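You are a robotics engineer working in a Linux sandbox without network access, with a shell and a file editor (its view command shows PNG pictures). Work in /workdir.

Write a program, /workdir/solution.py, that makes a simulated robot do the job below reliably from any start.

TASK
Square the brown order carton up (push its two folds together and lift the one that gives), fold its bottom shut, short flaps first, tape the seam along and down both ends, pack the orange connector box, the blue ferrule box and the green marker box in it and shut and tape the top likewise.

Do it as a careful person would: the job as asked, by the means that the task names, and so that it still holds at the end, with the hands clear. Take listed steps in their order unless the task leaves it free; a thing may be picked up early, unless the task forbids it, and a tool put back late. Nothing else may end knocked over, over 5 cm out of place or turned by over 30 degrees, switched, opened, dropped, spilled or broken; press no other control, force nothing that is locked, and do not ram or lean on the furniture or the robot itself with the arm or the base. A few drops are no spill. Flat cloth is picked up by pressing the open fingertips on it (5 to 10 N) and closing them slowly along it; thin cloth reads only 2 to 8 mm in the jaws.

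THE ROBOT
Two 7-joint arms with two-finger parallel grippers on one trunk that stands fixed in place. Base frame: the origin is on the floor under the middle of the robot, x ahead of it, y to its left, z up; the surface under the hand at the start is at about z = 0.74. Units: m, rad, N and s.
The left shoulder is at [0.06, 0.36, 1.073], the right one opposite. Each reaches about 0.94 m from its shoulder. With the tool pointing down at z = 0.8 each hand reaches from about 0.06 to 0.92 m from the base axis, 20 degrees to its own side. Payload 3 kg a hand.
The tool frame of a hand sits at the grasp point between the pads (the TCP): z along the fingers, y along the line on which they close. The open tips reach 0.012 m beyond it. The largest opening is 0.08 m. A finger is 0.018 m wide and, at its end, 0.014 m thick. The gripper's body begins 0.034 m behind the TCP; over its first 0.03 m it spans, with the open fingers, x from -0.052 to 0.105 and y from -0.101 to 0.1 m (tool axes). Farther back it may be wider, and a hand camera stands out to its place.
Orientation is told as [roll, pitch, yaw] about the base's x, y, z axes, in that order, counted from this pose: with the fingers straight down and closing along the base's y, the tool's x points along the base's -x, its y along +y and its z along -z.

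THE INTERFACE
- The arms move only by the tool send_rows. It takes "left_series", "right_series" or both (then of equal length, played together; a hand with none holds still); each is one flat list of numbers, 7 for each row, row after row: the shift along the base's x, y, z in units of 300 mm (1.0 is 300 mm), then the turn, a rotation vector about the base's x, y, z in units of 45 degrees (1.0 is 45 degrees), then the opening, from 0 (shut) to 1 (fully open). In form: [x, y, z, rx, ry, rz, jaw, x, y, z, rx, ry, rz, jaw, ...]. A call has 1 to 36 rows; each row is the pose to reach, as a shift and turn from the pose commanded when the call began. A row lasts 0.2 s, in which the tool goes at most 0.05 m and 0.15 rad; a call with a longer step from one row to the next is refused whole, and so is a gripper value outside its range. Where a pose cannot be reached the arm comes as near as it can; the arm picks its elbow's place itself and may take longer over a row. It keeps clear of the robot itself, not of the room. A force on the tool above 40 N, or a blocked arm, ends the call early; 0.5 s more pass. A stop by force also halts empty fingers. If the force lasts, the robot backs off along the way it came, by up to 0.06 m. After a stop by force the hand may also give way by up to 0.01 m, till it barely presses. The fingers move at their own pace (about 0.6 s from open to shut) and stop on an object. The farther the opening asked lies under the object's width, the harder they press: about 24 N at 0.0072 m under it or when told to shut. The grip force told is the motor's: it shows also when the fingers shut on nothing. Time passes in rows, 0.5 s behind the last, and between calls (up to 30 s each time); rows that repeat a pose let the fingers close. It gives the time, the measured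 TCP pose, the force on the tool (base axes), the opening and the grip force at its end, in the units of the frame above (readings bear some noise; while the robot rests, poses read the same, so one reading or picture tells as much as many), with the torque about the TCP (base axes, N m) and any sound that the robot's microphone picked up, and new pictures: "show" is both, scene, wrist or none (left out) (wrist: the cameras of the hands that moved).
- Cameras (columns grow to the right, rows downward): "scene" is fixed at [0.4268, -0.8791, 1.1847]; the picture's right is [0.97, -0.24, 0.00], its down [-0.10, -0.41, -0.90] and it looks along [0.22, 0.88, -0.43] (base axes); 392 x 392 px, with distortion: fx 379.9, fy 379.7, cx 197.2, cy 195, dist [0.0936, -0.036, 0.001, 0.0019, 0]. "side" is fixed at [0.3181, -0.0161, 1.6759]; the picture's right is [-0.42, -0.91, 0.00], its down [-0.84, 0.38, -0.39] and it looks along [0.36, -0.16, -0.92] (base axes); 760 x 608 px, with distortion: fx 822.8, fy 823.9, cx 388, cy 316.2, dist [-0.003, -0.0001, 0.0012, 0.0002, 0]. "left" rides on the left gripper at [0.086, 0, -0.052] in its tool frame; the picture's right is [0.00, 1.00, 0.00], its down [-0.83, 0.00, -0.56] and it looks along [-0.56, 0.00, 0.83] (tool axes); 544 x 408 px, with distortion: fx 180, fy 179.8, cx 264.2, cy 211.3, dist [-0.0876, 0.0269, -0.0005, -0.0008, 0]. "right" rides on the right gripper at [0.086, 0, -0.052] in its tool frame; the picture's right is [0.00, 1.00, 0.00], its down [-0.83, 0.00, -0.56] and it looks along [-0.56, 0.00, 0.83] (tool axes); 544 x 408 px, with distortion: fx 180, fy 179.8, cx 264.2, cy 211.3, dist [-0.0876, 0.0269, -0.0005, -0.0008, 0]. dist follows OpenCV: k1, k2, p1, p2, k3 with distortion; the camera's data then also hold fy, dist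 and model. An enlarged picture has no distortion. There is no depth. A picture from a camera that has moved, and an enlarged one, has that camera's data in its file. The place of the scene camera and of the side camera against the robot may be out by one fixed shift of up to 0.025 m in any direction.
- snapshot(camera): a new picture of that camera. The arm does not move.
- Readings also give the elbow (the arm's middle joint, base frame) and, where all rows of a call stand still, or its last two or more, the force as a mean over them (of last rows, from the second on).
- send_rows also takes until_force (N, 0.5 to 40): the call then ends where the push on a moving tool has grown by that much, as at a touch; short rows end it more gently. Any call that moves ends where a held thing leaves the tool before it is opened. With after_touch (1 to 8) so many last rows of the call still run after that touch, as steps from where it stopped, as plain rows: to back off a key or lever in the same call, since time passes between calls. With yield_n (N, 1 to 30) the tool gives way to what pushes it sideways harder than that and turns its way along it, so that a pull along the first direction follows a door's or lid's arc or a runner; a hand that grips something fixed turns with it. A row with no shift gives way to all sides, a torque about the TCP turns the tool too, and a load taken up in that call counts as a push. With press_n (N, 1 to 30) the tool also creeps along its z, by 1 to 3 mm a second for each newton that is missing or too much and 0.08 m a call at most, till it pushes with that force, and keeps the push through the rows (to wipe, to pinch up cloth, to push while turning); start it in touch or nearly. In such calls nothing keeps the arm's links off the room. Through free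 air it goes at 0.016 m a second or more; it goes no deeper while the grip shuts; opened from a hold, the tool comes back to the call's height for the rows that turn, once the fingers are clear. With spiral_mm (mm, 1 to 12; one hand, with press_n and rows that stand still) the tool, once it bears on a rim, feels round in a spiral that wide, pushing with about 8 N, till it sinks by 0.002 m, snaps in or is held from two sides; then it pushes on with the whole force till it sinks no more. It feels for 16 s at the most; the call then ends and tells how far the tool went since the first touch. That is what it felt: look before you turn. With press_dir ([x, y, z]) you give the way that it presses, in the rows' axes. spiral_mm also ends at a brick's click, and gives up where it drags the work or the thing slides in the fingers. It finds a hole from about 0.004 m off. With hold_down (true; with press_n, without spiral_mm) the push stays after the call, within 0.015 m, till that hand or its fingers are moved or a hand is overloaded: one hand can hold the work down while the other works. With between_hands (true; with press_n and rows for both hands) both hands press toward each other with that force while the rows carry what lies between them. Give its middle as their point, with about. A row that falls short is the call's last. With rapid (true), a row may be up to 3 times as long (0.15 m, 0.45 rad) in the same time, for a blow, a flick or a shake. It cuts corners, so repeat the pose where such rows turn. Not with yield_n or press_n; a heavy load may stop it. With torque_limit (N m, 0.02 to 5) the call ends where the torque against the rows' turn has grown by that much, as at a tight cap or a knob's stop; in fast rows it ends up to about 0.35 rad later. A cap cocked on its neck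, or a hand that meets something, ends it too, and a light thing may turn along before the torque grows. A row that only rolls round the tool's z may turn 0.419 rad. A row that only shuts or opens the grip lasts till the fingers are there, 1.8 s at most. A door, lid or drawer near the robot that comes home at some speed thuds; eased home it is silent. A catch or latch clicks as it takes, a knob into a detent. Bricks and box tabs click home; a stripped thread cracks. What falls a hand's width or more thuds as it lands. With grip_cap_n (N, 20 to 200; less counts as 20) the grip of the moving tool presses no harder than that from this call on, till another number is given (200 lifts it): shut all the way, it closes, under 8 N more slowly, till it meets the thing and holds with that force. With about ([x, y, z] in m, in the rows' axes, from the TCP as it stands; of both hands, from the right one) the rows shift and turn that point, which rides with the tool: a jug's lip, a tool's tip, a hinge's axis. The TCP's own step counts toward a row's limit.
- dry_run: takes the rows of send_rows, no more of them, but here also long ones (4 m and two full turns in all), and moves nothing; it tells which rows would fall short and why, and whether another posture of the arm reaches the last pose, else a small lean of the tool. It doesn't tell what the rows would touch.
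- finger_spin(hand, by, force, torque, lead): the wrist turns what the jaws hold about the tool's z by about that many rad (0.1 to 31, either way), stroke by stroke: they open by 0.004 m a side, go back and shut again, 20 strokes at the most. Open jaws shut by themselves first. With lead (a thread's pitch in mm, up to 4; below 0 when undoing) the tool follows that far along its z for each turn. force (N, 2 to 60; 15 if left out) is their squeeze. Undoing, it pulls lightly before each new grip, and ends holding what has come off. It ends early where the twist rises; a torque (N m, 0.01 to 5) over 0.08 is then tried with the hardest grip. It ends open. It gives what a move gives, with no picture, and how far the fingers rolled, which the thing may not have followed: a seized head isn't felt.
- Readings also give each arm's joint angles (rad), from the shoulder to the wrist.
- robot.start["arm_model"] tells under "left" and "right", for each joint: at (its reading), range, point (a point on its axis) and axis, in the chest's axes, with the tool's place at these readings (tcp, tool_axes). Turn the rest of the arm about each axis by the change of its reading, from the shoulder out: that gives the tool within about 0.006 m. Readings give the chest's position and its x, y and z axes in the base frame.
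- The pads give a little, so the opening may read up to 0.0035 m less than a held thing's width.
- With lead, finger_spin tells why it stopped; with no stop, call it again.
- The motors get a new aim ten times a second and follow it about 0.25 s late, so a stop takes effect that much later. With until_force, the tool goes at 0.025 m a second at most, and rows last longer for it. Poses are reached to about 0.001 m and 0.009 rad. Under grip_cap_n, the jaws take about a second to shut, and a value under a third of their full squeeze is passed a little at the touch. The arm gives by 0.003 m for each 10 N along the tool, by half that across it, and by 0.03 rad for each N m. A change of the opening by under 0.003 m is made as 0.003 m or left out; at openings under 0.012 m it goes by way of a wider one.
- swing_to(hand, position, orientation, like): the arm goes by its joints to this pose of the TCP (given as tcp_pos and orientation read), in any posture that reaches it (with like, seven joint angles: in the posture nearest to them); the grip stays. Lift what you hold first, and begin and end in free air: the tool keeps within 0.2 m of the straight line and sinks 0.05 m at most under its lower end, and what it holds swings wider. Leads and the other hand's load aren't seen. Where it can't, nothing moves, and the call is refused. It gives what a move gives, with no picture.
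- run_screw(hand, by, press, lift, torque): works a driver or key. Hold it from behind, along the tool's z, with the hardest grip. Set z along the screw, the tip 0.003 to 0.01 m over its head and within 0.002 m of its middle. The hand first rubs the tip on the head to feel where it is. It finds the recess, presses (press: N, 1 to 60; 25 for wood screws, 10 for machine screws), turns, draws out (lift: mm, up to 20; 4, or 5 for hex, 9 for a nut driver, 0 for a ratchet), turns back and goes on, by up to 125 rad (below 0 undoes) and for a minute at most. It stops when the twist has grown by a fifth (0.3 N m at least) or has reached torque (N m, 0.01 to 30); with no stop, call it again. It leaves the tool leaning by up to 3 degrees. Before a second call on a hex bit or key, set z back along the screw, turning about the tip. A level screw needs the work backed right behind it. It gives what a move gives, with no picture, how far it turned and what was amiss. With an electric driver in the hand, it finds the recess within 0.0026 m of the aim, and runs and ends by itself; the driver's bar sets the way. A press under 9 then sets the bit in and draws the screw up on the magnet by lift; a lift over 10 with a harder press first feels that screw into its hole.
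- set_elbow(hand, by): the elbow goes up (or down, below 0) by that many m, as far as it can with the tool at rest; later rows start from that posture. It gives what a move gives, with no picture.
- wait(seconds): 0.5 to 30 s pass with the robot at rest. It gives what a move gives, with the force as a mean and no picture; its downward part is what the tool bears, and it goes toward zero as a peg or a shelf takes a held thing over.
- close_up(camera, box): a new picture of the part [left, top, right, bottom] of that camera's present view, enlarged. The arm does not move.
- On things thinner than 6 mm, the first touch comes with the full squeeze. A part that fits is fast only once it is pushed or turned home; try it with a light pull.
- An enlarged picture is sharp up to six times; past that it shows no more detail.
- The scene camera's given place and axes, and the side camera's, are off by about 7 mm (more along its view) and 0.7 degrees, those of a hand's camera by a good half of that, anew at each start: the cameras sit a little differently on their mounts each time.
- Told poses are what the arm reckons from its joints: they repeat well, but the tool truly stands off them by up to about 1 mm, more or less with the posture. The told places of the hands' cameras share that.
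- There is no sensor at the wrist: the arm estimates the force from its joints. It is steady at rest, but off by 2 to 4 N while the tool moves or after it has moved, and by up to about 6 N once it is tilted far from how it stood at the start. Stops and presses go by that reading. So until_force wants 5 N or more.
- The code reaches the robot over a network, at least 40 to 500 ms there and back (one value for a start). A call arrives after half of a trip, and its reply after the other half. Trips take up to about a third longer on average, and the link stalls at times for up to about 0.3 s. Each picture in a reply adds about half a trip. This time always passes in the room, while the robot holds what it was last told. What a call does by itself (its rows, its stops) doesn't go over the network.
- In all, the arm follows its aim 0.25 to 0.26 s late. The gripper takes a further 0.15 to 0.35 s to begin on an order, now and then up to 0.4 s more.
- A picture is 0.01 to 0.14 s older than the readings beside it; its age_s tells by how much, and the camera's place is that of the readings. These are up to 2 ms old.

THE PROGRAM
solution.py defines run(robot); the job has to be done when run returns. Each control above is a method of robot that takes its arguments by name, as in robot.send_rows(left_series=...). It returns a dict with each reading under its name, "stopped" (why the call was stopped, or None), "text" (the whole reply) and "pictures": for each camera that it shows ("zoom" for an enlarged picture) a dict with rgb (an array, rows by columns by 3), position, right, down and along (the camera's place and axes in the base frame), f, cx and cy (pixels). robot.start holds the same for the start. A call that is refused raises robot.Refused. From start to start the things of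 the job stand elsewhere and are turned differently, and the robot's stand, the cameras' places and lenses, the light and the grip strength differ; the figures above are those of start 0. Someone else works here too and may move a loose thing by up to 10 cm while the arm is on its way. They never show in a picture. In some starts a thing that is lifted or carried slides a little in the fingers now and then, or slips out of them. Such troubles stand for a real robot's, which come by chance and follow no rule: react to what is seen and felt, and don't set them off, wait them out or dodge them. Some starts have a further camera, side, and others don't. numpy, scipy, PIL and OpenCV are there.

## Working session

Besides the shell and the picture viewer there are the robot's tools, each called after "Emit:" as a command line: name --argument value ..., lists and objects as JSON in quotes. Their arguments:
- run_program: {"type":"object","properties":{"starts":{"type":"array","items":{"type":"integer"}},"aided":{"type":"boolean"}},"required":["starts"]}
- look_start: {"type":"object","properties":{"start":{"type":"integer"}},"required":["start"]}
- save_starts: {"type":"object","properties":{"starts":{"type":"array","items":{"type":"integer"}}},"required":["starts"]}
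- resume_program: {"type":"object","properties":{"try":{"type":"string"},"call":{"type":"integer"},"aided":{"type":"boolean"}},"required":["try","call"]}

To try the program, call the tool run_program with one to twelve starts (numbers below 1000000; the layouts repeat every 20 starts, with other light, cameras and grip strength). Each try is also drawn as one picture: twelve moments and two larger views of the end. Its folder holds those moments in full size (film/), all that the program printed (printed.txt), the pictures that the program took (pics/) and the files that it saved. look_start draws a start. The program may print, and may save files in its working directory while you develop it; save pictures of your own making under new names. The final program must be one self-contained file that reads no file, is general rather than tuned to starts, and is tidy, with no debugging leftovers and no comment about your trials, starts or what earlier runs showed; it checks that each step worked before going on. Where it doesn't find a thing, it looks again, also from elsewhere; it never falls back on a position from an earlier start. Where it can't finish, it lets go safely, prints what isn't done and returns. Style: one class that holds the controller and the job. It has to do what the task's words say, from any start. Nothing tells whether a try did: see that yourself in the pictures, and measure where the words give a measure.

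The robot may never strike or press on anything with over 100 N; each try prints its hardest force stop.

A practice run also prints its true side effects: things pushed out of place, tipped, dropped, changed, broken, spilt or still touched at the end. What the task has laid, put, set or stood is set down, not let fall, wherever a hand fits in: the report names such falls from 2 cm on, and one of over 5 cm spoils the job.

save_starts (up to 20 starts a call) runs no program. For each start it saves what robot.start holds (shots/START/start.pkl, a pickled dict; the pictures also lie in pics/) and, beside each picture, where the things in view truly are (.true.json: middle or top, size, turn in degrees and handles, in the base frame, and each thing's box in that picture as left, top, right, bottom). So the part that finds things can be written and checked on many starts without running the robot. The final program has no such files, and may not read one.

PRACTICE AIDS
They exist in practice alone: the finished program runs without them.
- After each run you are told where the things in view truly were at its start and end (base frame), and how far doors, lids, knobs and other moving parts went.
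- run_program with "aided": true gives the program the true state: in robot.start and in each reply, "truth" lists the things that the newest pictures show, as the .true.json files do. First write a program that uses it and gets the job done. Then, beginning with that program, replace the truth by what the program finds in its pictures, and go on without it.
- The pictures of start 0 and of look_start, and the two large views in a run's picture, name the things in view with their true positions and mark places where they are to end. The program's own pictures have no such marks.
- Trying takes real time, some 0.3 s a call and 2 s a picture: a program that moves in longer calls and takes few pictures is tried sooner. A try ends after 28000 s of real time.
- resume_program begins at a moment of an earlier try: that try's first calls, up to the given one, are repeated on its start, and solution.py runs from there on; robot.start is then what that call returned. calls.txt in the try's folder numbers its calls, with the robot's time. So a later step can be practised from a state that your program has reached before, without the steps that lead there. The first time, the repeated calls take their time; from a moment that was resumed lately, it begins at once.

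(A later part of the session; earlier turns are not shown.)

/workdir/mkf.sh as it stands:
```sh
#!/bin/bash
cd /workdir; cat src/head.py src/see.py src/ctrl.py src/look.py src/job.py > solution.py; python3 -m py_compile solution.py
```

```bash
cd /workdir; cat src/look.py; sed -n 250,280p src/job.py; cat dev/t18.py
```

```text
    # ---------------------------------------------------------------- looking

    def look(self, *hands, cut=0.22):
        """Views of the hands' cameras; the usual cut leaves out the rows that show the fingers."""
        return [make_view(self.robot.snapshot(camera=hand)['pictures'][hand], self.mounts[hand], cut) for hand in hands]

    def overlook(self, centre, height, spread=0.17):
        """Brings the hands to either side above a place and returns their views of it."""
        self.move(*([to(centre + (-0.05, side * spread, height), leaning(X, 10), 1)] for side in (1, -1)))
        self.adopt_pose(HANDS)
        self.untwist(*HANDS)
        return self.look(*HANDS)

    def survey(self):
        """Finds the carton, the gun and the boxes and, from their known shapes, how the cameras sit."""
        def scene(*numbers):
            mounts, poses = np.reshape(numbers[:12], (2, 6)), np.reshape(numbers[12:], (-1, 3))
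            parts = [part for model, pose in zip(models, poses) for part in placed(model, *pose)]
            return [(dict(view, mount=mounts[index % 2]), parts) for index, view in enumerate(views)]

        models, views = [flat_model(), gun_model(self.gun_lie), *(box_model(*box) for box in BOXES.items())], []
        for x, spread in ((0.47, 0.27), (0.58, 0.33), (0.38, 0.2)):
            views += self.overlook(np.array([x, -0.07, TABLE]), 0.36, spread)
            self.move([to(np.array([x + 0.03, spread - 0.07, 1.02]), upright(-90))],
                      [to(np.array([x + 0.03, -spread - 0.09, 1.06]), upright(90))])
            views += self.look(*HANDS)
            found = [locate_flat(views, (0.5, -0.1), 0.35), locate(views, models[1], RIGHT_SIDE, 0.3),
                     *(locate(views, model, LEFT_SIDE, 0.33) for model in models[2:])]
            if min(match for _, match in found) > 0.2:
                break
        else:
            raise RuntimeError('could not find the carton, the tape gun and all three boxes')
        numbers, _ = adjust(scene, np.concatenate([np.zeros(12), *(pose for pose, _ in found)]),
                            MOUNT_SPREADS * 2 + SPREADS * len(found), (10, 8, 6, 5, 5))
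        self.mounts = dict(zip(HANDS, numbers[:12].reshape(2, 6)))
        (self.centre, self.heading), self.gun, *boxes = map(on_table, numbers[12:].reshape(-1, 3))
        self.boxes = dict(zip(BOXES, boxes))

    def seek(self, hand, models, around):
        """Which of some models lies near a place, and how; looks again from higher up and from all sides."""
        for place in (None, (-0.06, 0), (-0.06, 0.12), (-0.06, -0.12), (0.12, 0), (-0.2, 0)):
            if place:
                self.move(**{hand: [to(over(self.aim[hand][0], 0.34), jaw=1),
                                    to(np.clip(around + (*place, 0.34), *OUTLOOK[hand]), upright())]})
            views = self.look(hand)
            found = {key: locate(views, parts, around, 0.3 if place else 0.13) for key, parts in models.items()}
            best = max(found, key=lambda key: found[key][1])
            if found[best][1] > 0.5:
                return best, on_table(found[best][0])
        raise RuntimeError('lost sight of what the %s hand was to take' % hand)

    def find_box(self, name):
        """Finds a box, which may have tipped onto its side."""
        length, width, height = BOXES[name]
        models = {size: box_model(name, size) for size in ((length, width, height), (length, height, width))}
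        self.sizes[name], self.boxes[name] = self.seek('left', models, self.boxes[name][0])

    def box_between_fingers(self, name):
        centre, heading = self.boxes[name]
        (x, y, *_), match = fit(self.look('left'), partial(placed, box_model(name, self.sizes[name])),
                                (*centre[:2], heading, 0), (*SPREADS, 0.003))
        return match > 0.3 and np.hypot(x - centre[0], y - centre[1]) < 0.008

    def find_gun(self, hand):
        self.gun_lie, self.gun = self.seek(hand, {lie: gun_model(lie) for lie in GUN_LIES}, self.gun[0])

    def handle_in_fingers(self):
        """Height and tilt of the gun's handle in the right hand."""
        position, rotation = self.pose('right')
        x, _, z = ((handle_points(*self.look('right', cut=0.7)) - position) @ rotation).T
        if len(x) < 100:    # it has swung too near the camera to be seen
            return np.array([0.01, 16])
        slope, height = theilslopes(-z, x, method='joint')[:2]
        return np.array([height, np.degrees(np.arctan(slope))])

    def find_flat_carton(self):
        """Looks at the flat carton from both sides, from higher up if need be."""
        for height, reach in ((0.23, 0.13), (0.36, 0.35)):
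            self.move(*([to(self.centre + (0, side * 0.17, height), leaning(-side * Y, 15), 1)] for side in (1, -1)))
            self.adopt_pose(HANDS)
            self.untwist(*HANDS)
            pose, match = locate_flat(self.look(*HANDS), self.centre, reach)
            if match > 0.35:
                self.centre, self.heading = on_table(pose)
                return
        raise RuntimeError('lost sight of the flat carton')

    def fit_carton(self, views, model, guess, spreads):
        """Fits a model near the carton's last place, then farther off; returns its own numbers if it is there."""
        for off in product((0, -0.06, 0.06), (0, -0.06, 0.06), (0, -30, 30)):
            numbers, match = fit(views, lambda x, y, heading, *own: placed(model(*own), x, y, heading),
                                 (*np.add((*self.centre[:2], self.heading), off), *guess), SPREADS + spreads)
            if match > 0.65:
                self.centre, self.heading = on_table(numbers[:3])
                return numbers[3:]
        return None

    def find_carton(self, short, long, back=0.0):
        """Finds the standing carton and its flaps' angles, expected as given; returns the views."""
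        def misfit(side, angle):
            flaps = np.where(np.arange(4) == side, angle, self.flaps)
            parts = placed(carton_model(self.height, skew, *flaps), *self.centre[:2], self.heading)
            return sum(abs(draw(view, parts)['card'] - view['card']).sum() for view in views) + 8 * abs(angle - self.flaps[side])

        for rise, flaps in ((0.17, (short, long) * 2), (0.22, (short, long) * 2), (0.17, self.flaps)):
            views = self.overlook(self.centre - X * back, self.height + rise + 0.06 * (long < 90))
            found = self.fit_carton(views, partial(carton_model, self.height), (0, *flaps), (8, 3, 3, 3, 3))
            if found is not None:
                skew, self.flaps = found[0], found[1:]
                self.flaps = np.array([min((self.flaps[side], *range(-60, 91, 10)), key=partial(misfit, side)) for side in range(4)])
                return views
        raise RuntimeError('the carton is not as it should be')

    def near_half_taped(self, views):
        """Whether tape shows all along the seam's near half and down the near wall."""
        top, ahead, left = self.axes(self.height)
        line = np.array([*(top - ahead * place for place in np.linspace(0, EDGE - 0.01, 12)),
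                         *(top - ahead * EDGE - Z * drop for drop in np.linspace(0.012, LEG - 0.012, 4))])
        warmth = sample(views, 'warmth', line[:, None] + left * np.array([-0.009, 0.009, -0.05, 0.05])[:, None])
        return np.all(warmth[:, :2].min(1) - warmth[:, 2:].mean(1) > 0.12)

    def boxes_inside(self, views):
        """The boxes whose colour shows in the carton's opening."""
        opening = placed([('opening', block((-0.1, -0.07, self.height), (0.1, 0.07, self.height)))], *self.centre[:2], self.heading)
        return {name for name in BOXES
                if sum((draw(view, opening)['opening'] * view[name.split()[0]]).sum() for view in views) > 60}
               (100, 0.04, 8, EASY), (70, 0.04, 12, EASY), (30, 0.05, 12, BRISK), (0, 0.12, 12, FAST)]
        self.bend_flaps(short_flap, 1, way, 90, 0)
        self.press_long_flaps((-15, 0.17, FAST), (-40, 0.12, FAST), (-20, 0.06, BRISK), (0, 0.06), (20, 0.06), (40, 0.058), (60, 0.056))

    def spread_top(self):
        """Bends the top flaps outward, so that a hand gets down to the carton's floor."""
        def inside(half, inward, angle, radius, gap=0.0125, pace=SLOW):
            hinge = self.centre + Z * (self.height - 0.006) - inward * half
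            return to(on_flap(hinge, inward, angle, radius, -gap), leaning(inward, 22), 1, pace)

        way = [(0, 0.13, 0.028, FAST), (0, 0.073, 0.028, BRISK), (0, 0.073), (-25, 0.072), (-45, 0.063), (-70, 0.058),
               (-92, 0.058), (-60, 0.06, 0.0125, 0.02), (-30, 0.08, 0.0125, BRISK), (0, 0.15, 0.0125, FAST)]
        self.bend_flaps(partial(inside, HALF_SHORT), 2, way, 0, -44)
        self.bend_flaps(partial(inside, HALF_LONG), 1, way, -44, -44)

    def fold_top(self):
        """Folds the short flaps in and holds them there while the first long flap comes over them."""
        def short_flap(inward, angle, radius, pace=SLOW):
            hinge = self.centre + Z * (self.height - 0.008) - inward * HALF_LONG
            rotation = leaning(inward, 25, -np.sign(inward[0]))
            return to(on_flap(hinge, inward, angle, radius, 0.0135) - rotation[:, 2] * 0.003, rotation, 1, pace)

        way = [(-35, 0.15, FAST), (-52, 0.11, FAST), (-55, 0.075, EASY), (-40, 0.066), (-20, 0.062), (0, 0.06), (30, 0.058),
               (60, 0.052), (90, 0.047), (118, 0.045), (90, 0.047, EASY), (50, 0.055, EASY), (10, 0.08, BRISK), (-10, 0.15, FAST)]
        self.bend_flaps(short_flap, 1, way, 56, -44)
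        top, _, left = self.axes(self.height)
        hold = top + left * 0.04
        reach = [(-50, 0.15, FAST), (-75, 0.11, FAST)]
        rise = [(-72, 0.062, EASY), (-45, 0.06), (-20, 0.06), (0, 0.06), (20, 0.06), (40, 0.058), (60, 0.056), (72, 0.055)]
        self.move([to(hold + Z * 0.14, frame(-Z, left), 1), to(hold + Z * 0.07), to(hold + Z * 0.006, pace=SLOW)],
                  [self.long_flap(left, *setting) for setting in reach])
exec(open('/workdir/dev/t13.py').read().split('for run in')[0])
ims=[]
for run in sys.argv[1:]:
    run,*only=run.split(':')
    for l in open('/workdir/runs/%s/log.txt'%run):
        m=re.search(r'V(\d+) taped (\w+)',l)
        if not m or only and m[1] not in only[0].split(','): continue
        (tag,kind,pics,st,T,r),=load('%s/views/%03d_*'%(run,int(m[1]))); s=Off(); s.__dict__.update(st); s.pics=list(pics); s.overlook=lambda *a:V
        V=s.look(*HANDS); s.find_carton(90,90)
        top, ahead, left = s.axes(s.height)
        line = np.array([*(top - ahead * place for place in np.linspace(0, EDGE - 0.01, 12)),*(top - ahead * EDGE - Z * drop for drop in np.linspace(0.012, LEG - 0.012, 4))])
        w = sample(V[1:], 'warmth', line[:, None] + left * np.array([-0.009, 0.009, -0.05, 0.05])[:, None])
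        print(tag[:10],m[2],s.near_half_taped(V[1:]),((w[:,:2].min(1)-w[:,2:].mean(1))*100).round().astype(int))
        im=overlay(pics[1:],V[1:],[('card',placed(carton_model(s.height,0,90,90,90,90),*s.centre[:2],s.heading)[0][1])],tag[:10]+m[2])[0]; ims.append(im)
sheet(ims,5,310,330)
```

```bash
cd /workdir; ./mkf.sh; python dev/t18.py 071_start142 071_start136 071_start140 071_start139 2>&1 | tail -60
```

```text
071:142 02 True True [47 51 51 50 53 50 48 50 50 50 51 57 68 68 71 68]
071:142 02 True True [50 49 51 52 52 52 49 50 48 48 44 53 72 72 74 69]
071:142 04 True True [51 51 51 51 51 49 46 47 47 48 46 50 80 78 73 75]
071:142 05 False False [54 51 49 48 50 47 46 49 47 47 49 48 -1 -1  0  1]
071:142 06 False False [49 47 50 51 48 45 48 49 51 43 46 51 -3 -1 -1 -1]
071:142 06 False False [48 52 47 48 50 48 49 47 47 49 50 52  0 -1  0 -2]
071:142 07 False False [52 49 49 47 50 50 40 45 44 46 48 49 78 41  4  0]
071:142 08 False False [50 52 50 51 49 47 46 47 46 46 44 51 79 35  3  0]
071:142 08 False False [50 52 51 51 48 46 47 47 43 47 49 53 77 40  5 -5]
071:136 02 True True [49 50 50 48 47 47 49 48 47 47 50 50 82 83 83 80]
071:136 02 True True [49 48 49 51 49 48 47 48 46 46 49 52 81 83 78 81]
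071:136 04 False False [52 50 52 52 49 47 49 49 48 46 48 50  1 -1 -3 -1]
071:136 05 True True [50 51 49 51 49 47 49 47 46 50 47 46 75 81 80 76]
071:136 06 True True [53 50 51 50 51 51 47 49 48 49 47 51 83 81 78 76]
071:140 02 True True [51 51 53 50 54 54 51 54 53 52 55 57 62 60 60 60]
071:140 02 True True [48 50 52 51 54 54 53 54 54 53 56 56 72 62 64 62]
071:140 05 True True [51 50 53 51 49 53 50 52 50 54 51 55 79 71 71 69]
071:140 05 False False [49 51 53 51 55 51 51 52 53 49 52 55  2 -2  0 -2]
071:140 06 True True [49 53 52 50 53 53 51 51 52 52 51 53 74 68 69 69]
071:139 02 True True [52 54 48 52 56 50 48 48 49 52 50 56 79 77 81 73]
071:139 03 True True [50 46 52 51 52 51 51 52 48 51 46 53 76 72 77 71]
071:139 04 True True [50 50 50 47 50 53 50 49 50 45 48 53 88 81 82 86]
071:139 05 False False [52 49 49 49 51 49 51 49 51 48 46 53 87 65  8 -1]
071:139 06 False False [50 46 49 48 49 46 45 47 44 50 44 49 85 73 14  1]
071:139 07 False False [50 47 49 50 47 49 47 48 48 41 46 54 91 75  6 -2]
071:139 07 True True [50 46 49 50 44 46 49 44 49 43 52 55 85 76 77 83]
```

View /workdir/v.png

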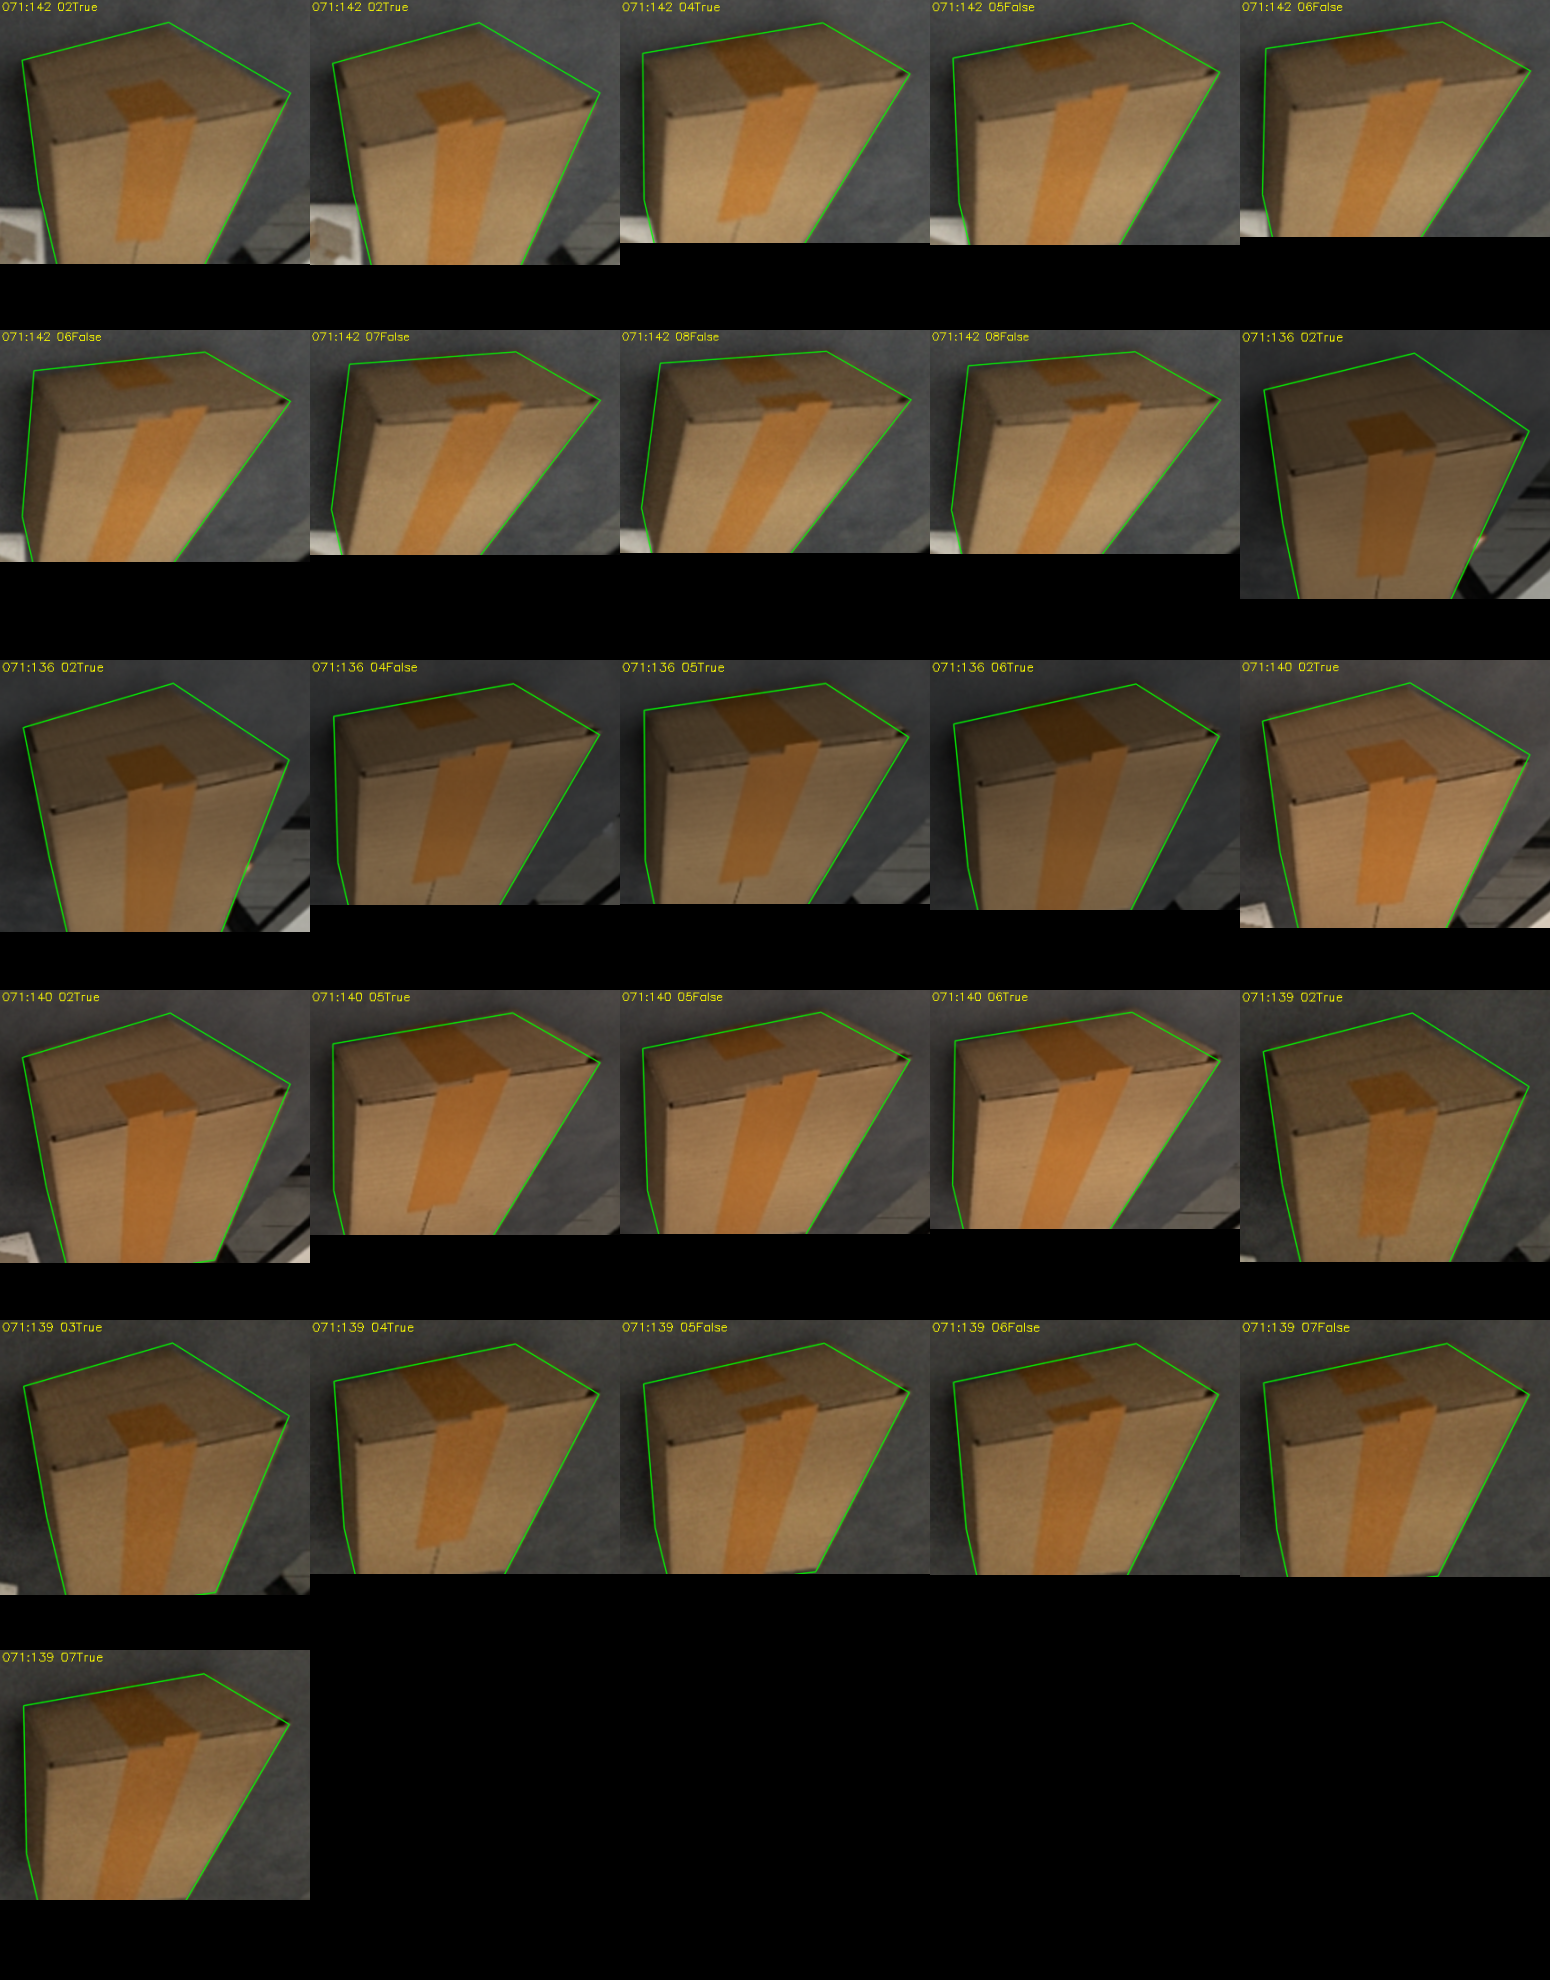

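```bash
cd /workdir; grep -n "" runs/071_start142/log.txt | sed -n 1,400p | grep -n -i -E "tape_along|tape_down|taped|rip|snap|handle|in_hand" | cut -c1-260 | head -70; cat src/truth.py
```

```text
65:65:#78 t188 grip_gun<take_gun |r p[ 0.526 -0.565  0.768] w21.8 g33 M[-0.   0.1  0.1] 
66:66:    V17 handle 9.1 mm 1.5 deg
68:68:    V18 handle 7.3 mm 2.4 deg
70:70:    V19 handle 9.1 mm 1.6 deg
71:71:#84 t202 tape_along<tape_near_half |r p[0.471 0.119 1.128] w21.8 g33 M[-0.2  0.2 -0.2] 
72:72:#85 t208 tape_along<tape_near_half |r p[0.39  0.102 1.115] e[ -0.1   0.6 -15.9] F[ 2. -0.  8.] w21.8 g33 M[ 0.1  0.  -0.1] heard: rip, rip, rip 
73:73:#86 t216 tape_down<tape_near_half |l p[0.622 0.15  0.936] |r p[0.236 0.066 1.053] e[-0.1 -1.3 -3. ] w21.8 g33 M[-0.1  0.2 -0.2] 
74:74:#87 t220 tape_down<tape_near_half |l p[0.609 0.146 0.904] |r p[0.197 0.059 0.997] e[-0.7 -0.7 -3.1] w21.8 g33 M[-0.2  0.3 -0.3] 
75:75:#88 t221 tape_down<tape_near_half |r p[0.199 0.059 0.993] w21.8 g33 M[-0.3  0.2 -0.2] 
76:76:#89 t227 tape_down<tape_near_half |r p[0.209 0.062 0.954] e[10.9  2.5  0.3] F[-10.  -4.  -1.] w22.4 g33 M[-0.4  1.  -0.2] heard: rip, rip 
77:77:#90 t229 tape_down<tape_near_half |r p[0.283 0.078 1.036] e[ 2.1  0.5 -0.4] F[-6. -3. -5.] w22.4 g33 M[-0.2  0.8 -0.3] heard: snap 
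78:78:#91 t232 tape_down<tape_near_half |l p[0.623 0.149 1.028] |r p[ 0.387 -0.074  1.113] e[ 3.9  0.2 -0.1] w21.8 g32 M[-0.2  0.2 -0.2] 
89:89:    V21 taped True
106:106:#122 t314 grip_gun<take_gun |r p[ 0.529 -0.562  0.768] w21.8 g33 M[ 0.1 -0.2  0. ] 
107:107:    V25 handle 9.5 mm 1.3 deg
109:109:    V26 handle 6.5 mm 3.1 deg
111:111:    V27 handle 8.7 mm 1.8 deg
112:112:#128 t328 tape_along<tape_near_half |r p[0.488 0.117 1.128] w21.8 g33 M[-0.2  0.2 -0.2] 
113:113:#129 t335 tape_along<tape_near_half |r p[0.408 0.098 1.114] e[  1.    0.  -17.3] F[ 0. -1.  8.] w21.8 g33 M[-0.   0.  -0.1] heard: rip, rip, rip, rip 
114:114:#130 t343 tape_down<tape_near_half |l p[0.638 0.151 0.935] |r p[0.254 0.063 1.051] e[-0.9  0.1 -4.7] w21.8 g33 M[-0.   0.3 -0.2] 
115:115:#131 t347 tape_down<tape_near_half |l p[0.626 0.148 0.904] |r p[0.215 0.054 0.995] e[-1.2 -0.2 -4.4] w21.8 g33 M[-0.1  0.2  0.1] 
116:116:#132 t348 tape_down<tape_near_half |r p[0.218 0.054 0.993] w21.8 g33 M[-0.2  0.3 -0.3] 
117:117:#133 t354 tape_down<tape_near_half |r p[0.228 0.057 0.953] e[10.5  2.7  0. ] F[-10.  -2.  -1.] w22.4 g32 M[-0.3  0.9 -0. ] heard: rip, rip 
118:118:#134 t356 tape_down<tape_near_half |r p[0.301 0.074 1.035] e[2.7 0.7 0. ] F[-7. -3. -3.] w22.4 g33 M[-0.3  1.  -0.4] heard: snap 
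119:119:#135 t359 tape_down<tape_near_half |l p[0.638 0.151 1.028] |r p[ 0.407 -0.077  1.112] e[4.  0.5 0.5] w21.8 g33 M[ 0.   0.3 -0.2] 
130:130:    V29 taped True
198:198:#219 t588 grip_gun<take_gun |r p[ 0.528 -0.562  0.768] w21.8 g33 M[ 0.  -0.1  0. ] 
199:199:    V44 handle 10.1 mm 1.5 deg
201:201:    V45 handle 6.6 mm 3.5 deg
203:203:    V46 handle 8.8 mm 1.9 deg
204:204:#225 t603 tape_along<tape_near_half |r p[0.484 0.115 1.051] w21.8 g33 M[-0.1  0.2 -0.3] 
205:205:#226 t609 tape_along<tape_near_half |r p[0.402 0.097 1.035] e[  0.1   0.5 -18.5] F[ 0. -1.  5.] w21.8 g33 M[-0.   0.3 -0.1] heard: rip, rip, rip 
206:206:#227 t617 tape_down<tape_near_half |l p[0.633 0.147 0.858] |r p[0.25  0.061 0.974] e[ 0.3 -0.7 -2.8] w21.8 g33 M[-0.2  0.2 -0.4] 
207:207:#228 t621 tape_down<tape_near_half |l p[0.621 0.144 0.827] |r p[0.212 0.053 0.919] e[ 0.2 -0.3 -2.7] w21.8 g33 M[-0.2  0.2 -0.3] 
208:208:#229 t622 tape_down<tape_near_half |r p[0.213 0.054 0.916] w21.8 g33 M[-0.3  0.3 -0.1] 
209:209:#230 t628 tape_down<tape_near_half |r p[0.221 0.056 0.876] e[ 8.   1.9 -0.1] F[-10.  -2.  -0.] w22.4 g33 M[-0.4  0.9 -0.2] heard: rip, rip 
210:210:#231 t630 tape_down<tape_near_half |r p[0.293 0.072 0.956] e[ 1.5  0.2 -0.3] F[-7. -3. -2.] w22.1 g34 M[-0.4  0.8 -0.3] heard: snap, rip, snap 
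211:211:#232 t633 tape_down<tape_near_half |l p[0.635 0.149 0.95 ] |r p[ 0.401 -0.078  1.033] e[ 4.   0.6 -0. ] w21.8 g33 M[-0.1  0.2 -0.3] 
222:222:    V48 taped True
239:239:#263 t710 grip_gun<take_gun |r p[ 0.529 -0.561  0.767] w21.8 g33 M[ 0.1 -0.1  0. ] 
240:240:    V52 handle 10.8 mm 1.0 deg
242:242:    V53 handle 7.3 mm 3.2 deg
244:244:    V54 handle 8.1 mm 2.2 deg
245:245:#269 t723 tape_along<tape_near_half |r p[0.489 0.115 1.05 ] w21.8 g33 M[-0.3  0.3 -0.3] 
246:246:#270 t729 tape_along<tape_near_half |r p[0.409 0.096 1.036] e[  0.7   0.2 -18.2] F[ 0. -0.  6.] w21.8 g33 M[ 0.  -0.1 -0.2] heard: rip, rip, rip 
247:247:#271 t737 tape_down<tape_near_half |l p[0.638 0.151 0.858] |r p[0.256 0.059 0.974] e[-0.3 -0.2 -3.3] w21.8 g33 M[-0.1  0.4 -0.2] 
248:248:#272 t741 tape_down<tape_near_half |l p[0.626 0.149 0.826] |r p[0.218 0.049 0.918] e[-0.5 -0.7 -3.5] w21.8 g33 M[-0.2  0.2 -0.1] 
249:249:#273 t742 tape_down<tape_near_half |r p[0.218 0.05  0.916] w21.8 g33 M[-0.4  0.4 -0.1] 
250:250:#274 t748 tape_down<tape_near_half |r p[0.229 0.053 0.876] e[9.5 2.7 0. ] F[-10.  -3.  -0.] w22.4 g32 M[-0.6  0.9 -0. ] 
251:251:#275 t750 tape_down<tape_near_half |r p[0.301 0.07  0.957] e[2.5 0.5 0.2] F[-7. -4. -3.] w22.4 g33 M[-0.2  0.8 -0.2] heard: snap 
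252:252:#276 t753 tape_down<tape_near_half |l p[0.64  0.152 0.95 ] |r p[ 0.41  -0.079  1.034] e[4.1 0.5 0.3] w21.8 g33 M[-0.1  0.3 -0.2] 
263:263:    V56 taped False
270:270:#296 t798 grip_gun<take_gun |r p[ 0.528 -0.562  0.767] F[-3.  0.  7.] w21.8 g33 M[0.4 0.1 0.2] 
271:271:    V58 handle 10.5 mm 1.4 deg
273:273:    V59 handle 6.8 mm 3.2 deg
275:275:    V60 handle 9.0 mm 1.8 deg
276:276:#302 t811 tape_along<tape_near_half |r p[0.49  0.123 1.05 ] w21.8 g33 M[-0.3  0.2 -0.4] 
277:277:#303 t818 tape_along<tape_near_half |r p[0.41  0.107 1.036] e[  1.3  -0.  -17.6] F[ 0. -1.  6.] w21.8 g33 M[-0.1 -0.1 -0.1] heard: rip, rip, rip 
278:278:#304 t826 tape_down<tape_near_half |l p[0.64  0.152 0.858] |r p[0.253 0.076 0.975] e[-1.1  0.  -2.8] w21.8 g33 M[-0.2  0.3 -0.3] 
279:279:#305 t830 tape_down<tape_near_half |l p[0.628 0.15  0.826] |r p[0.215 0.068 0.919] e[-0.8 -0.6 -3.2] w21.8 g33 M[-0.2  0.3 -0.2] 
280:280:#306 t831 tape_down<tape_near_half |r p[0.216 0.069 0.916] e[-1.4 -0.3 -0.1] F[-6. -2. -1.] w21.8 g33 M[-0.4  0.5 -0.4] 
281:281:#307 t837 tape_down<tape_near_half |r p[0.225 0.071 0.876] e[ 7.6  2.  -0. ] F[-13.  -3.  -0.] w22.4 g33 M[-0.4  1.  -0.3] 
282:282:#308 t839 tape_down<tape_near_half |r p[0.298 0.085 0.956] e[ 2.5  0.4 -0.7] F[-8. -2. -3.] w22.4 g33 M[-0.4  1.  -0.2] heard: snap 
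283:283:#309 t842 tape_down<tape_near_half |l p[0.641 0.153 0.95 ] |r p[ 0.402 -0.068  1.034] e[ 4.   0.4 -0.2] w21.8 g33 M[-0.1  0.1 -0.3] 
294:294:    V62 taped False
301:301:#329 t887 grip_gun<take_gun |r p[ 0.529 -0.56   0.768] w21.8 g34 M[-0.1 -0.4  0.2] 
302:302:    V64 handle 9.5 mm 1.9 deg
304:304:    V65 handle 6.5 mm 3.3 deg
306:306:    V66 handle 8.0 mm 2.3 deg
307:307:#335 t900 tape_along<tape_near_half |r p[0.491 0.132 1.05 ] w21.8 g33 M[-0.3  0.2 -0.2] 


import os, sys, pickle, time
np.set_printoptions(precision=4, suppress=True, linewidth=170)
MOCK = '/mock/' in os.getcwd()
def print(*a):
    import builtins
    with open('log.txt', 'a') as f: builtins.print(*a, file=f)
def where():
    f = sys._getframe(2); out = []
    while f and len(out) < 2:
        n = f.f_code.co_name
        if n not in ('move', 'move_both', 'carry', 'send', 'run', '<listcomp>', '<genexpr>', 'repeat', 'reach', 'look'): out.append(n)
        f = f.f_back
    return '<'.join(out)
class Dev(CartonPacker):
    """Logging only."""
    def __init__(s, robot):
        s.truth = {}; s.k = 0; s.t0 = time.time(); os.makedirs('views', exist_ok=True)
        super().__init__(robot); s.note(robot.start)
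    def note(s, r):
        for t in r.get('truth') or []: s.truth[t['name'].replace('brown order ', '')] = dict(t, n=s.robot.i)
        return r
    def send(s, series, **kw):
        aim = dict(s.aim); s.robot.label = where()
        try: super().send(series, **kw)
        finally:
            r = s.note(s.reading); o = '#%d t%.0f %s' % (s.robot.i, r['t'], where())
            for h in series:
                e = (s.pose(h)[0] - aim[h][0]) * 1000
                o += ' |%s p%s' % (h[0], np.round(s.pose(h)[0], 3))
                if np.abs(e).max() > 1.2 and 'between_hands' not in kw: o += ' e%s' % np.round(e, 1)
                if np.abs(r[h + '_contact_force']).max() > 4.5: o += ' F%s' % np.round(r[h + '_contact_force'], 0)
                if r[h + '_grasp_force'] > 5: o += ' w%.1f g%.0f M%s' % (r[h + '_grip_width'] * 1000, r[h + '_grasp_force'], np.round(r[h + '_moment'], 1))
            print(o, *[l[:150] for l in r['text'].split('\n') if l.startswith('heard') or 'out of reach' in l], (r['stopped'] or '')[:110])
    def look(s, *hands, cut=.22):
        if MOCK: return [s.robot.snapshot(camera=h) for h in hands]
        pics = [s.note(s.robot.snapshot(camera=h))['pictures'][h] for h in hands]; s.k += 1; kind = where().replace('overlook<', '').split('<')[0]
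        state = {k: getattr(s, k) for k in ('centre', 'heading', 'height', 'flaps', 'gun', 'boxes', 'sizes', 'mounts', 'gun_lie')}
        pickle.dump((kind, pics, dict(state, hands=hands), s.truth, s.reading), open('views/%03d_%s.pkl' % (s.k, kind), 'wb'))
        return [make_view(p, s.mounts[h], cut) for p, h in zip(pics, hands)]
    def off(s, name, pose, period=360):
        t = s.truth.get(name)
        if not t: return '%s %.0f' % (np.round(pose[0][:2], 3), pose[1])
        return 'err %s %.1f z%.3f tilt%.0f age%d' % (np.round((pose[0][:2] - t['centre'][:2]) * 1000, 1), wrap(pose[1] - t['yaw'], period), t['centre'][2], t['tilt'], s.robot.i - t['n'])
    def true_flat(s):
        t = s.truth['carton back wall']; p = np.array([*t['centre'][:2], TABLE]); a = t['axis']; yaw = np.degrees(np.arctan2(a[0], -a[1]))
        return p - along(yaw) * .08, yaw
    def flat_off(s):
        if 'carton back wall' not in s.truth: return '%s %.0f' % (np.round(s.centre[:2], 3), s.heading)
        c, h = s.true_flat(); return 'err %s %.1f' % (np.round((s.centre - c)[:2] * 1000, 1), wrap(s.heading - h))
    def survey(s):
        t = time.process_time(); super().survey()
        print('    V%d survey cpu%.1f flat' % (s.k, time.process_time() - t), s.flat_off(), 'gun', s.off('blue tape gun', s.gun), *(s.off(n, s.boxes[n], 180) for n in BOXES), *(np.round(m * 1000) for m in s.mounts.values()))
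    def find_box(s, name):
        super().find_box(name); print('    V%d' % s.k, name, s.off(name, s.boxes[name], 180), s.sizes[name] if s.sizes[name] != BOXES[name] else '')
    def box_between_fingers(s, name):
        r = super().box_between_fingers(name); print('    V%d between' % s.k, r, s.off(name, s.boxes[name], 180)); return r
    def find_gun(s, hand):
        super().find_gun(hand); print('    V%d gun side' % s.k, s.gun_lie, np.round(s.gun[0][:2], 3), round(s.gun[1]), s.off('blue tape gun', s.gun))
    def handle_in_fingers(s):
        r = super().handle_in_fingers(); print('    V%d handle %.1f mm %.1f deg' % (s.k, r[0] * 1000, r[1])); return r
    def find_flat_carton(s):
        super().find_flat_carton(); print('    V%d flat' % s.k, np.round(s.centre[:2], 3), '%.1f' % s.heading, s.flat_off())
    def carton_off(s, g):
        o = '%s %.1f d%s %.1f' % (np.round(s.centre[:2], 3), s.heading, np.round((s.centre - g[0])[:2] * 1000), wrap(s.heading - g[1]))
        W = ['carton %s wall' % k for k in ('left', 'right')]
        if all(k in s.truth for k in W):
            l, r = (np.array(s.truth[k]['centre']) for k in W); h = np.degrees(np.arctan2(*(r - l)[1::-1]))
            o += ' err%s %.1f age%d' % (np.round((s.centre - (l + r) / 2)[:2] * 1000, 1), wrap(s.heading - h, 180), s.robot.i - min(s.truth[k]['n'] for k in W))
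        return o
    def fit_carton(s, views, model, guess, spreads):
        g = s.centre, s.heading; t = time.process_time(); r = super().fit_carton(views, model, guess, spreads)
        print('    V%d carton' % s.k, s.carton_off(g), None if r is None else np.round(r), 'cpu%.1f' % (time.process_time() - t)); return r
    def find_carton(s, *a, **kw):
        r = super().find_carton(*a, **kw)
        print('       flaps', np.round(s.flaps), ' '.join('%s=%.0f' % (''.join(w[0] if w != 'back' else 'k' for w in n.split()[1:]), t['now']) for n, t in sorted(s.truth.items()) if 'now' in t)); return r
    def near_half_taped(s, views):
        r = super().near_half_taped(views); print('    V%d taped' % s.k, r)
        if not MOCK: s.robot.snapshot(camera='scene')
        return r
    def boxes_inside(s, views):
        r = super().boxes_inside(views); print('    V%d inside' % s.k, r); return r
class Blind(Dev):
    """For the kinematic mock: believes its guesses."""
    def survey(s):
        global locate, locate_flat, adjust, fit, sample
        s.truth.setdefault('blue tape gun', dict(centre=[.55, -.52, .77], yaw=15, tilt=0, n=0))
        s.truth.setdefault('carton back wall', dict(centre=[.574, .005, .74], axis=[-.17, -.99, 0], n=0))
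        c, h = s.true_flat(); poses = [(*c[:2], h), *((*s.truth[n]['centre'][:2], s.truth[n]['yaw']) for n in ('blue tape gun', *BOXES))]
        W = int(os.environ.get('WORST', 0)); it = iter([(p, 0) for p in poses] * 2 * W + [(p, 1) for p in poses])
        locate = locate_flat = lambda *a: next(it); adjust = lambda scene, start, *a: (start, 1)
        super().survey()
        def locate(views, parts, around, reach):
            gun = parts[0][0] == 'blue'; s.miss = getattr(s, 'miss', 0) + 1
            if W and s.miss % 60 in range(1, 21 if gun else 9): return (0, 0, 0), 0
            if gun: return (*s.gun[0][:2], s.gun[1]), 0.8 + 0.1 * np.allclose(parts[0][1], gun_model(list(GUN_LIES)[getattr(s, 'flip', 0)])[0][1])
            return (*around[:2], s.boxes[parts[0][0]][1]), 1
        def locate_flat(views, around, reach): return (*s.centre[:2], s.heading), float(reach > .2 or not W)
        def fit(views, model, start, *a): return np.array(start, float), 1
    def find_carton(s, short, long, back=0.0):
        s.flaps = np.array((short, long) * 2)
        for rise in (0.17, 0.22)[:1 + int(os.environ.get('WORST', 0))]: v = s.overlook(s.centre - X * back, s.height + rise + 0.06 * (long < 90))
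        return v
    def handle_in_fingers(s): s.look('right'); s.nh = getattr(s, 'nh', 0) + 1; return np.array([0, float(os.environ.get('TIP', 0)) * (s.nh % 4 == 2)])
    def near_half_taped(s, views): return True
    def boxes_inside(s, views): return set(BOXES)
    def tape_down(s):
        super().tape_down()
        if os.environ.get('DROP'):
            x, y, h, f = eval(os.environ['DROP']); s.fell = np.array([x, y, TABLE]), h; s.flip = f; s.robot.rb.r['right_grip_width'] = 0; raise InterruptedError('right hand')
    def find_gun(s, hand):
        if getattr(s, 'fell', None): s.gun, s.fell = s.fell, None
        super().find_gun(hand)
    def pass_gun(s):
        super().pass_gun(); s.flip = 0
    def lay_gun_down(s, *a, tilt=0):
        super().lay_gun_down(*a, tilt=tilt)
        if tilt: s.flip = 1
def run(robot):
    (Blind if MOCK else Dev)(robot).run()
```

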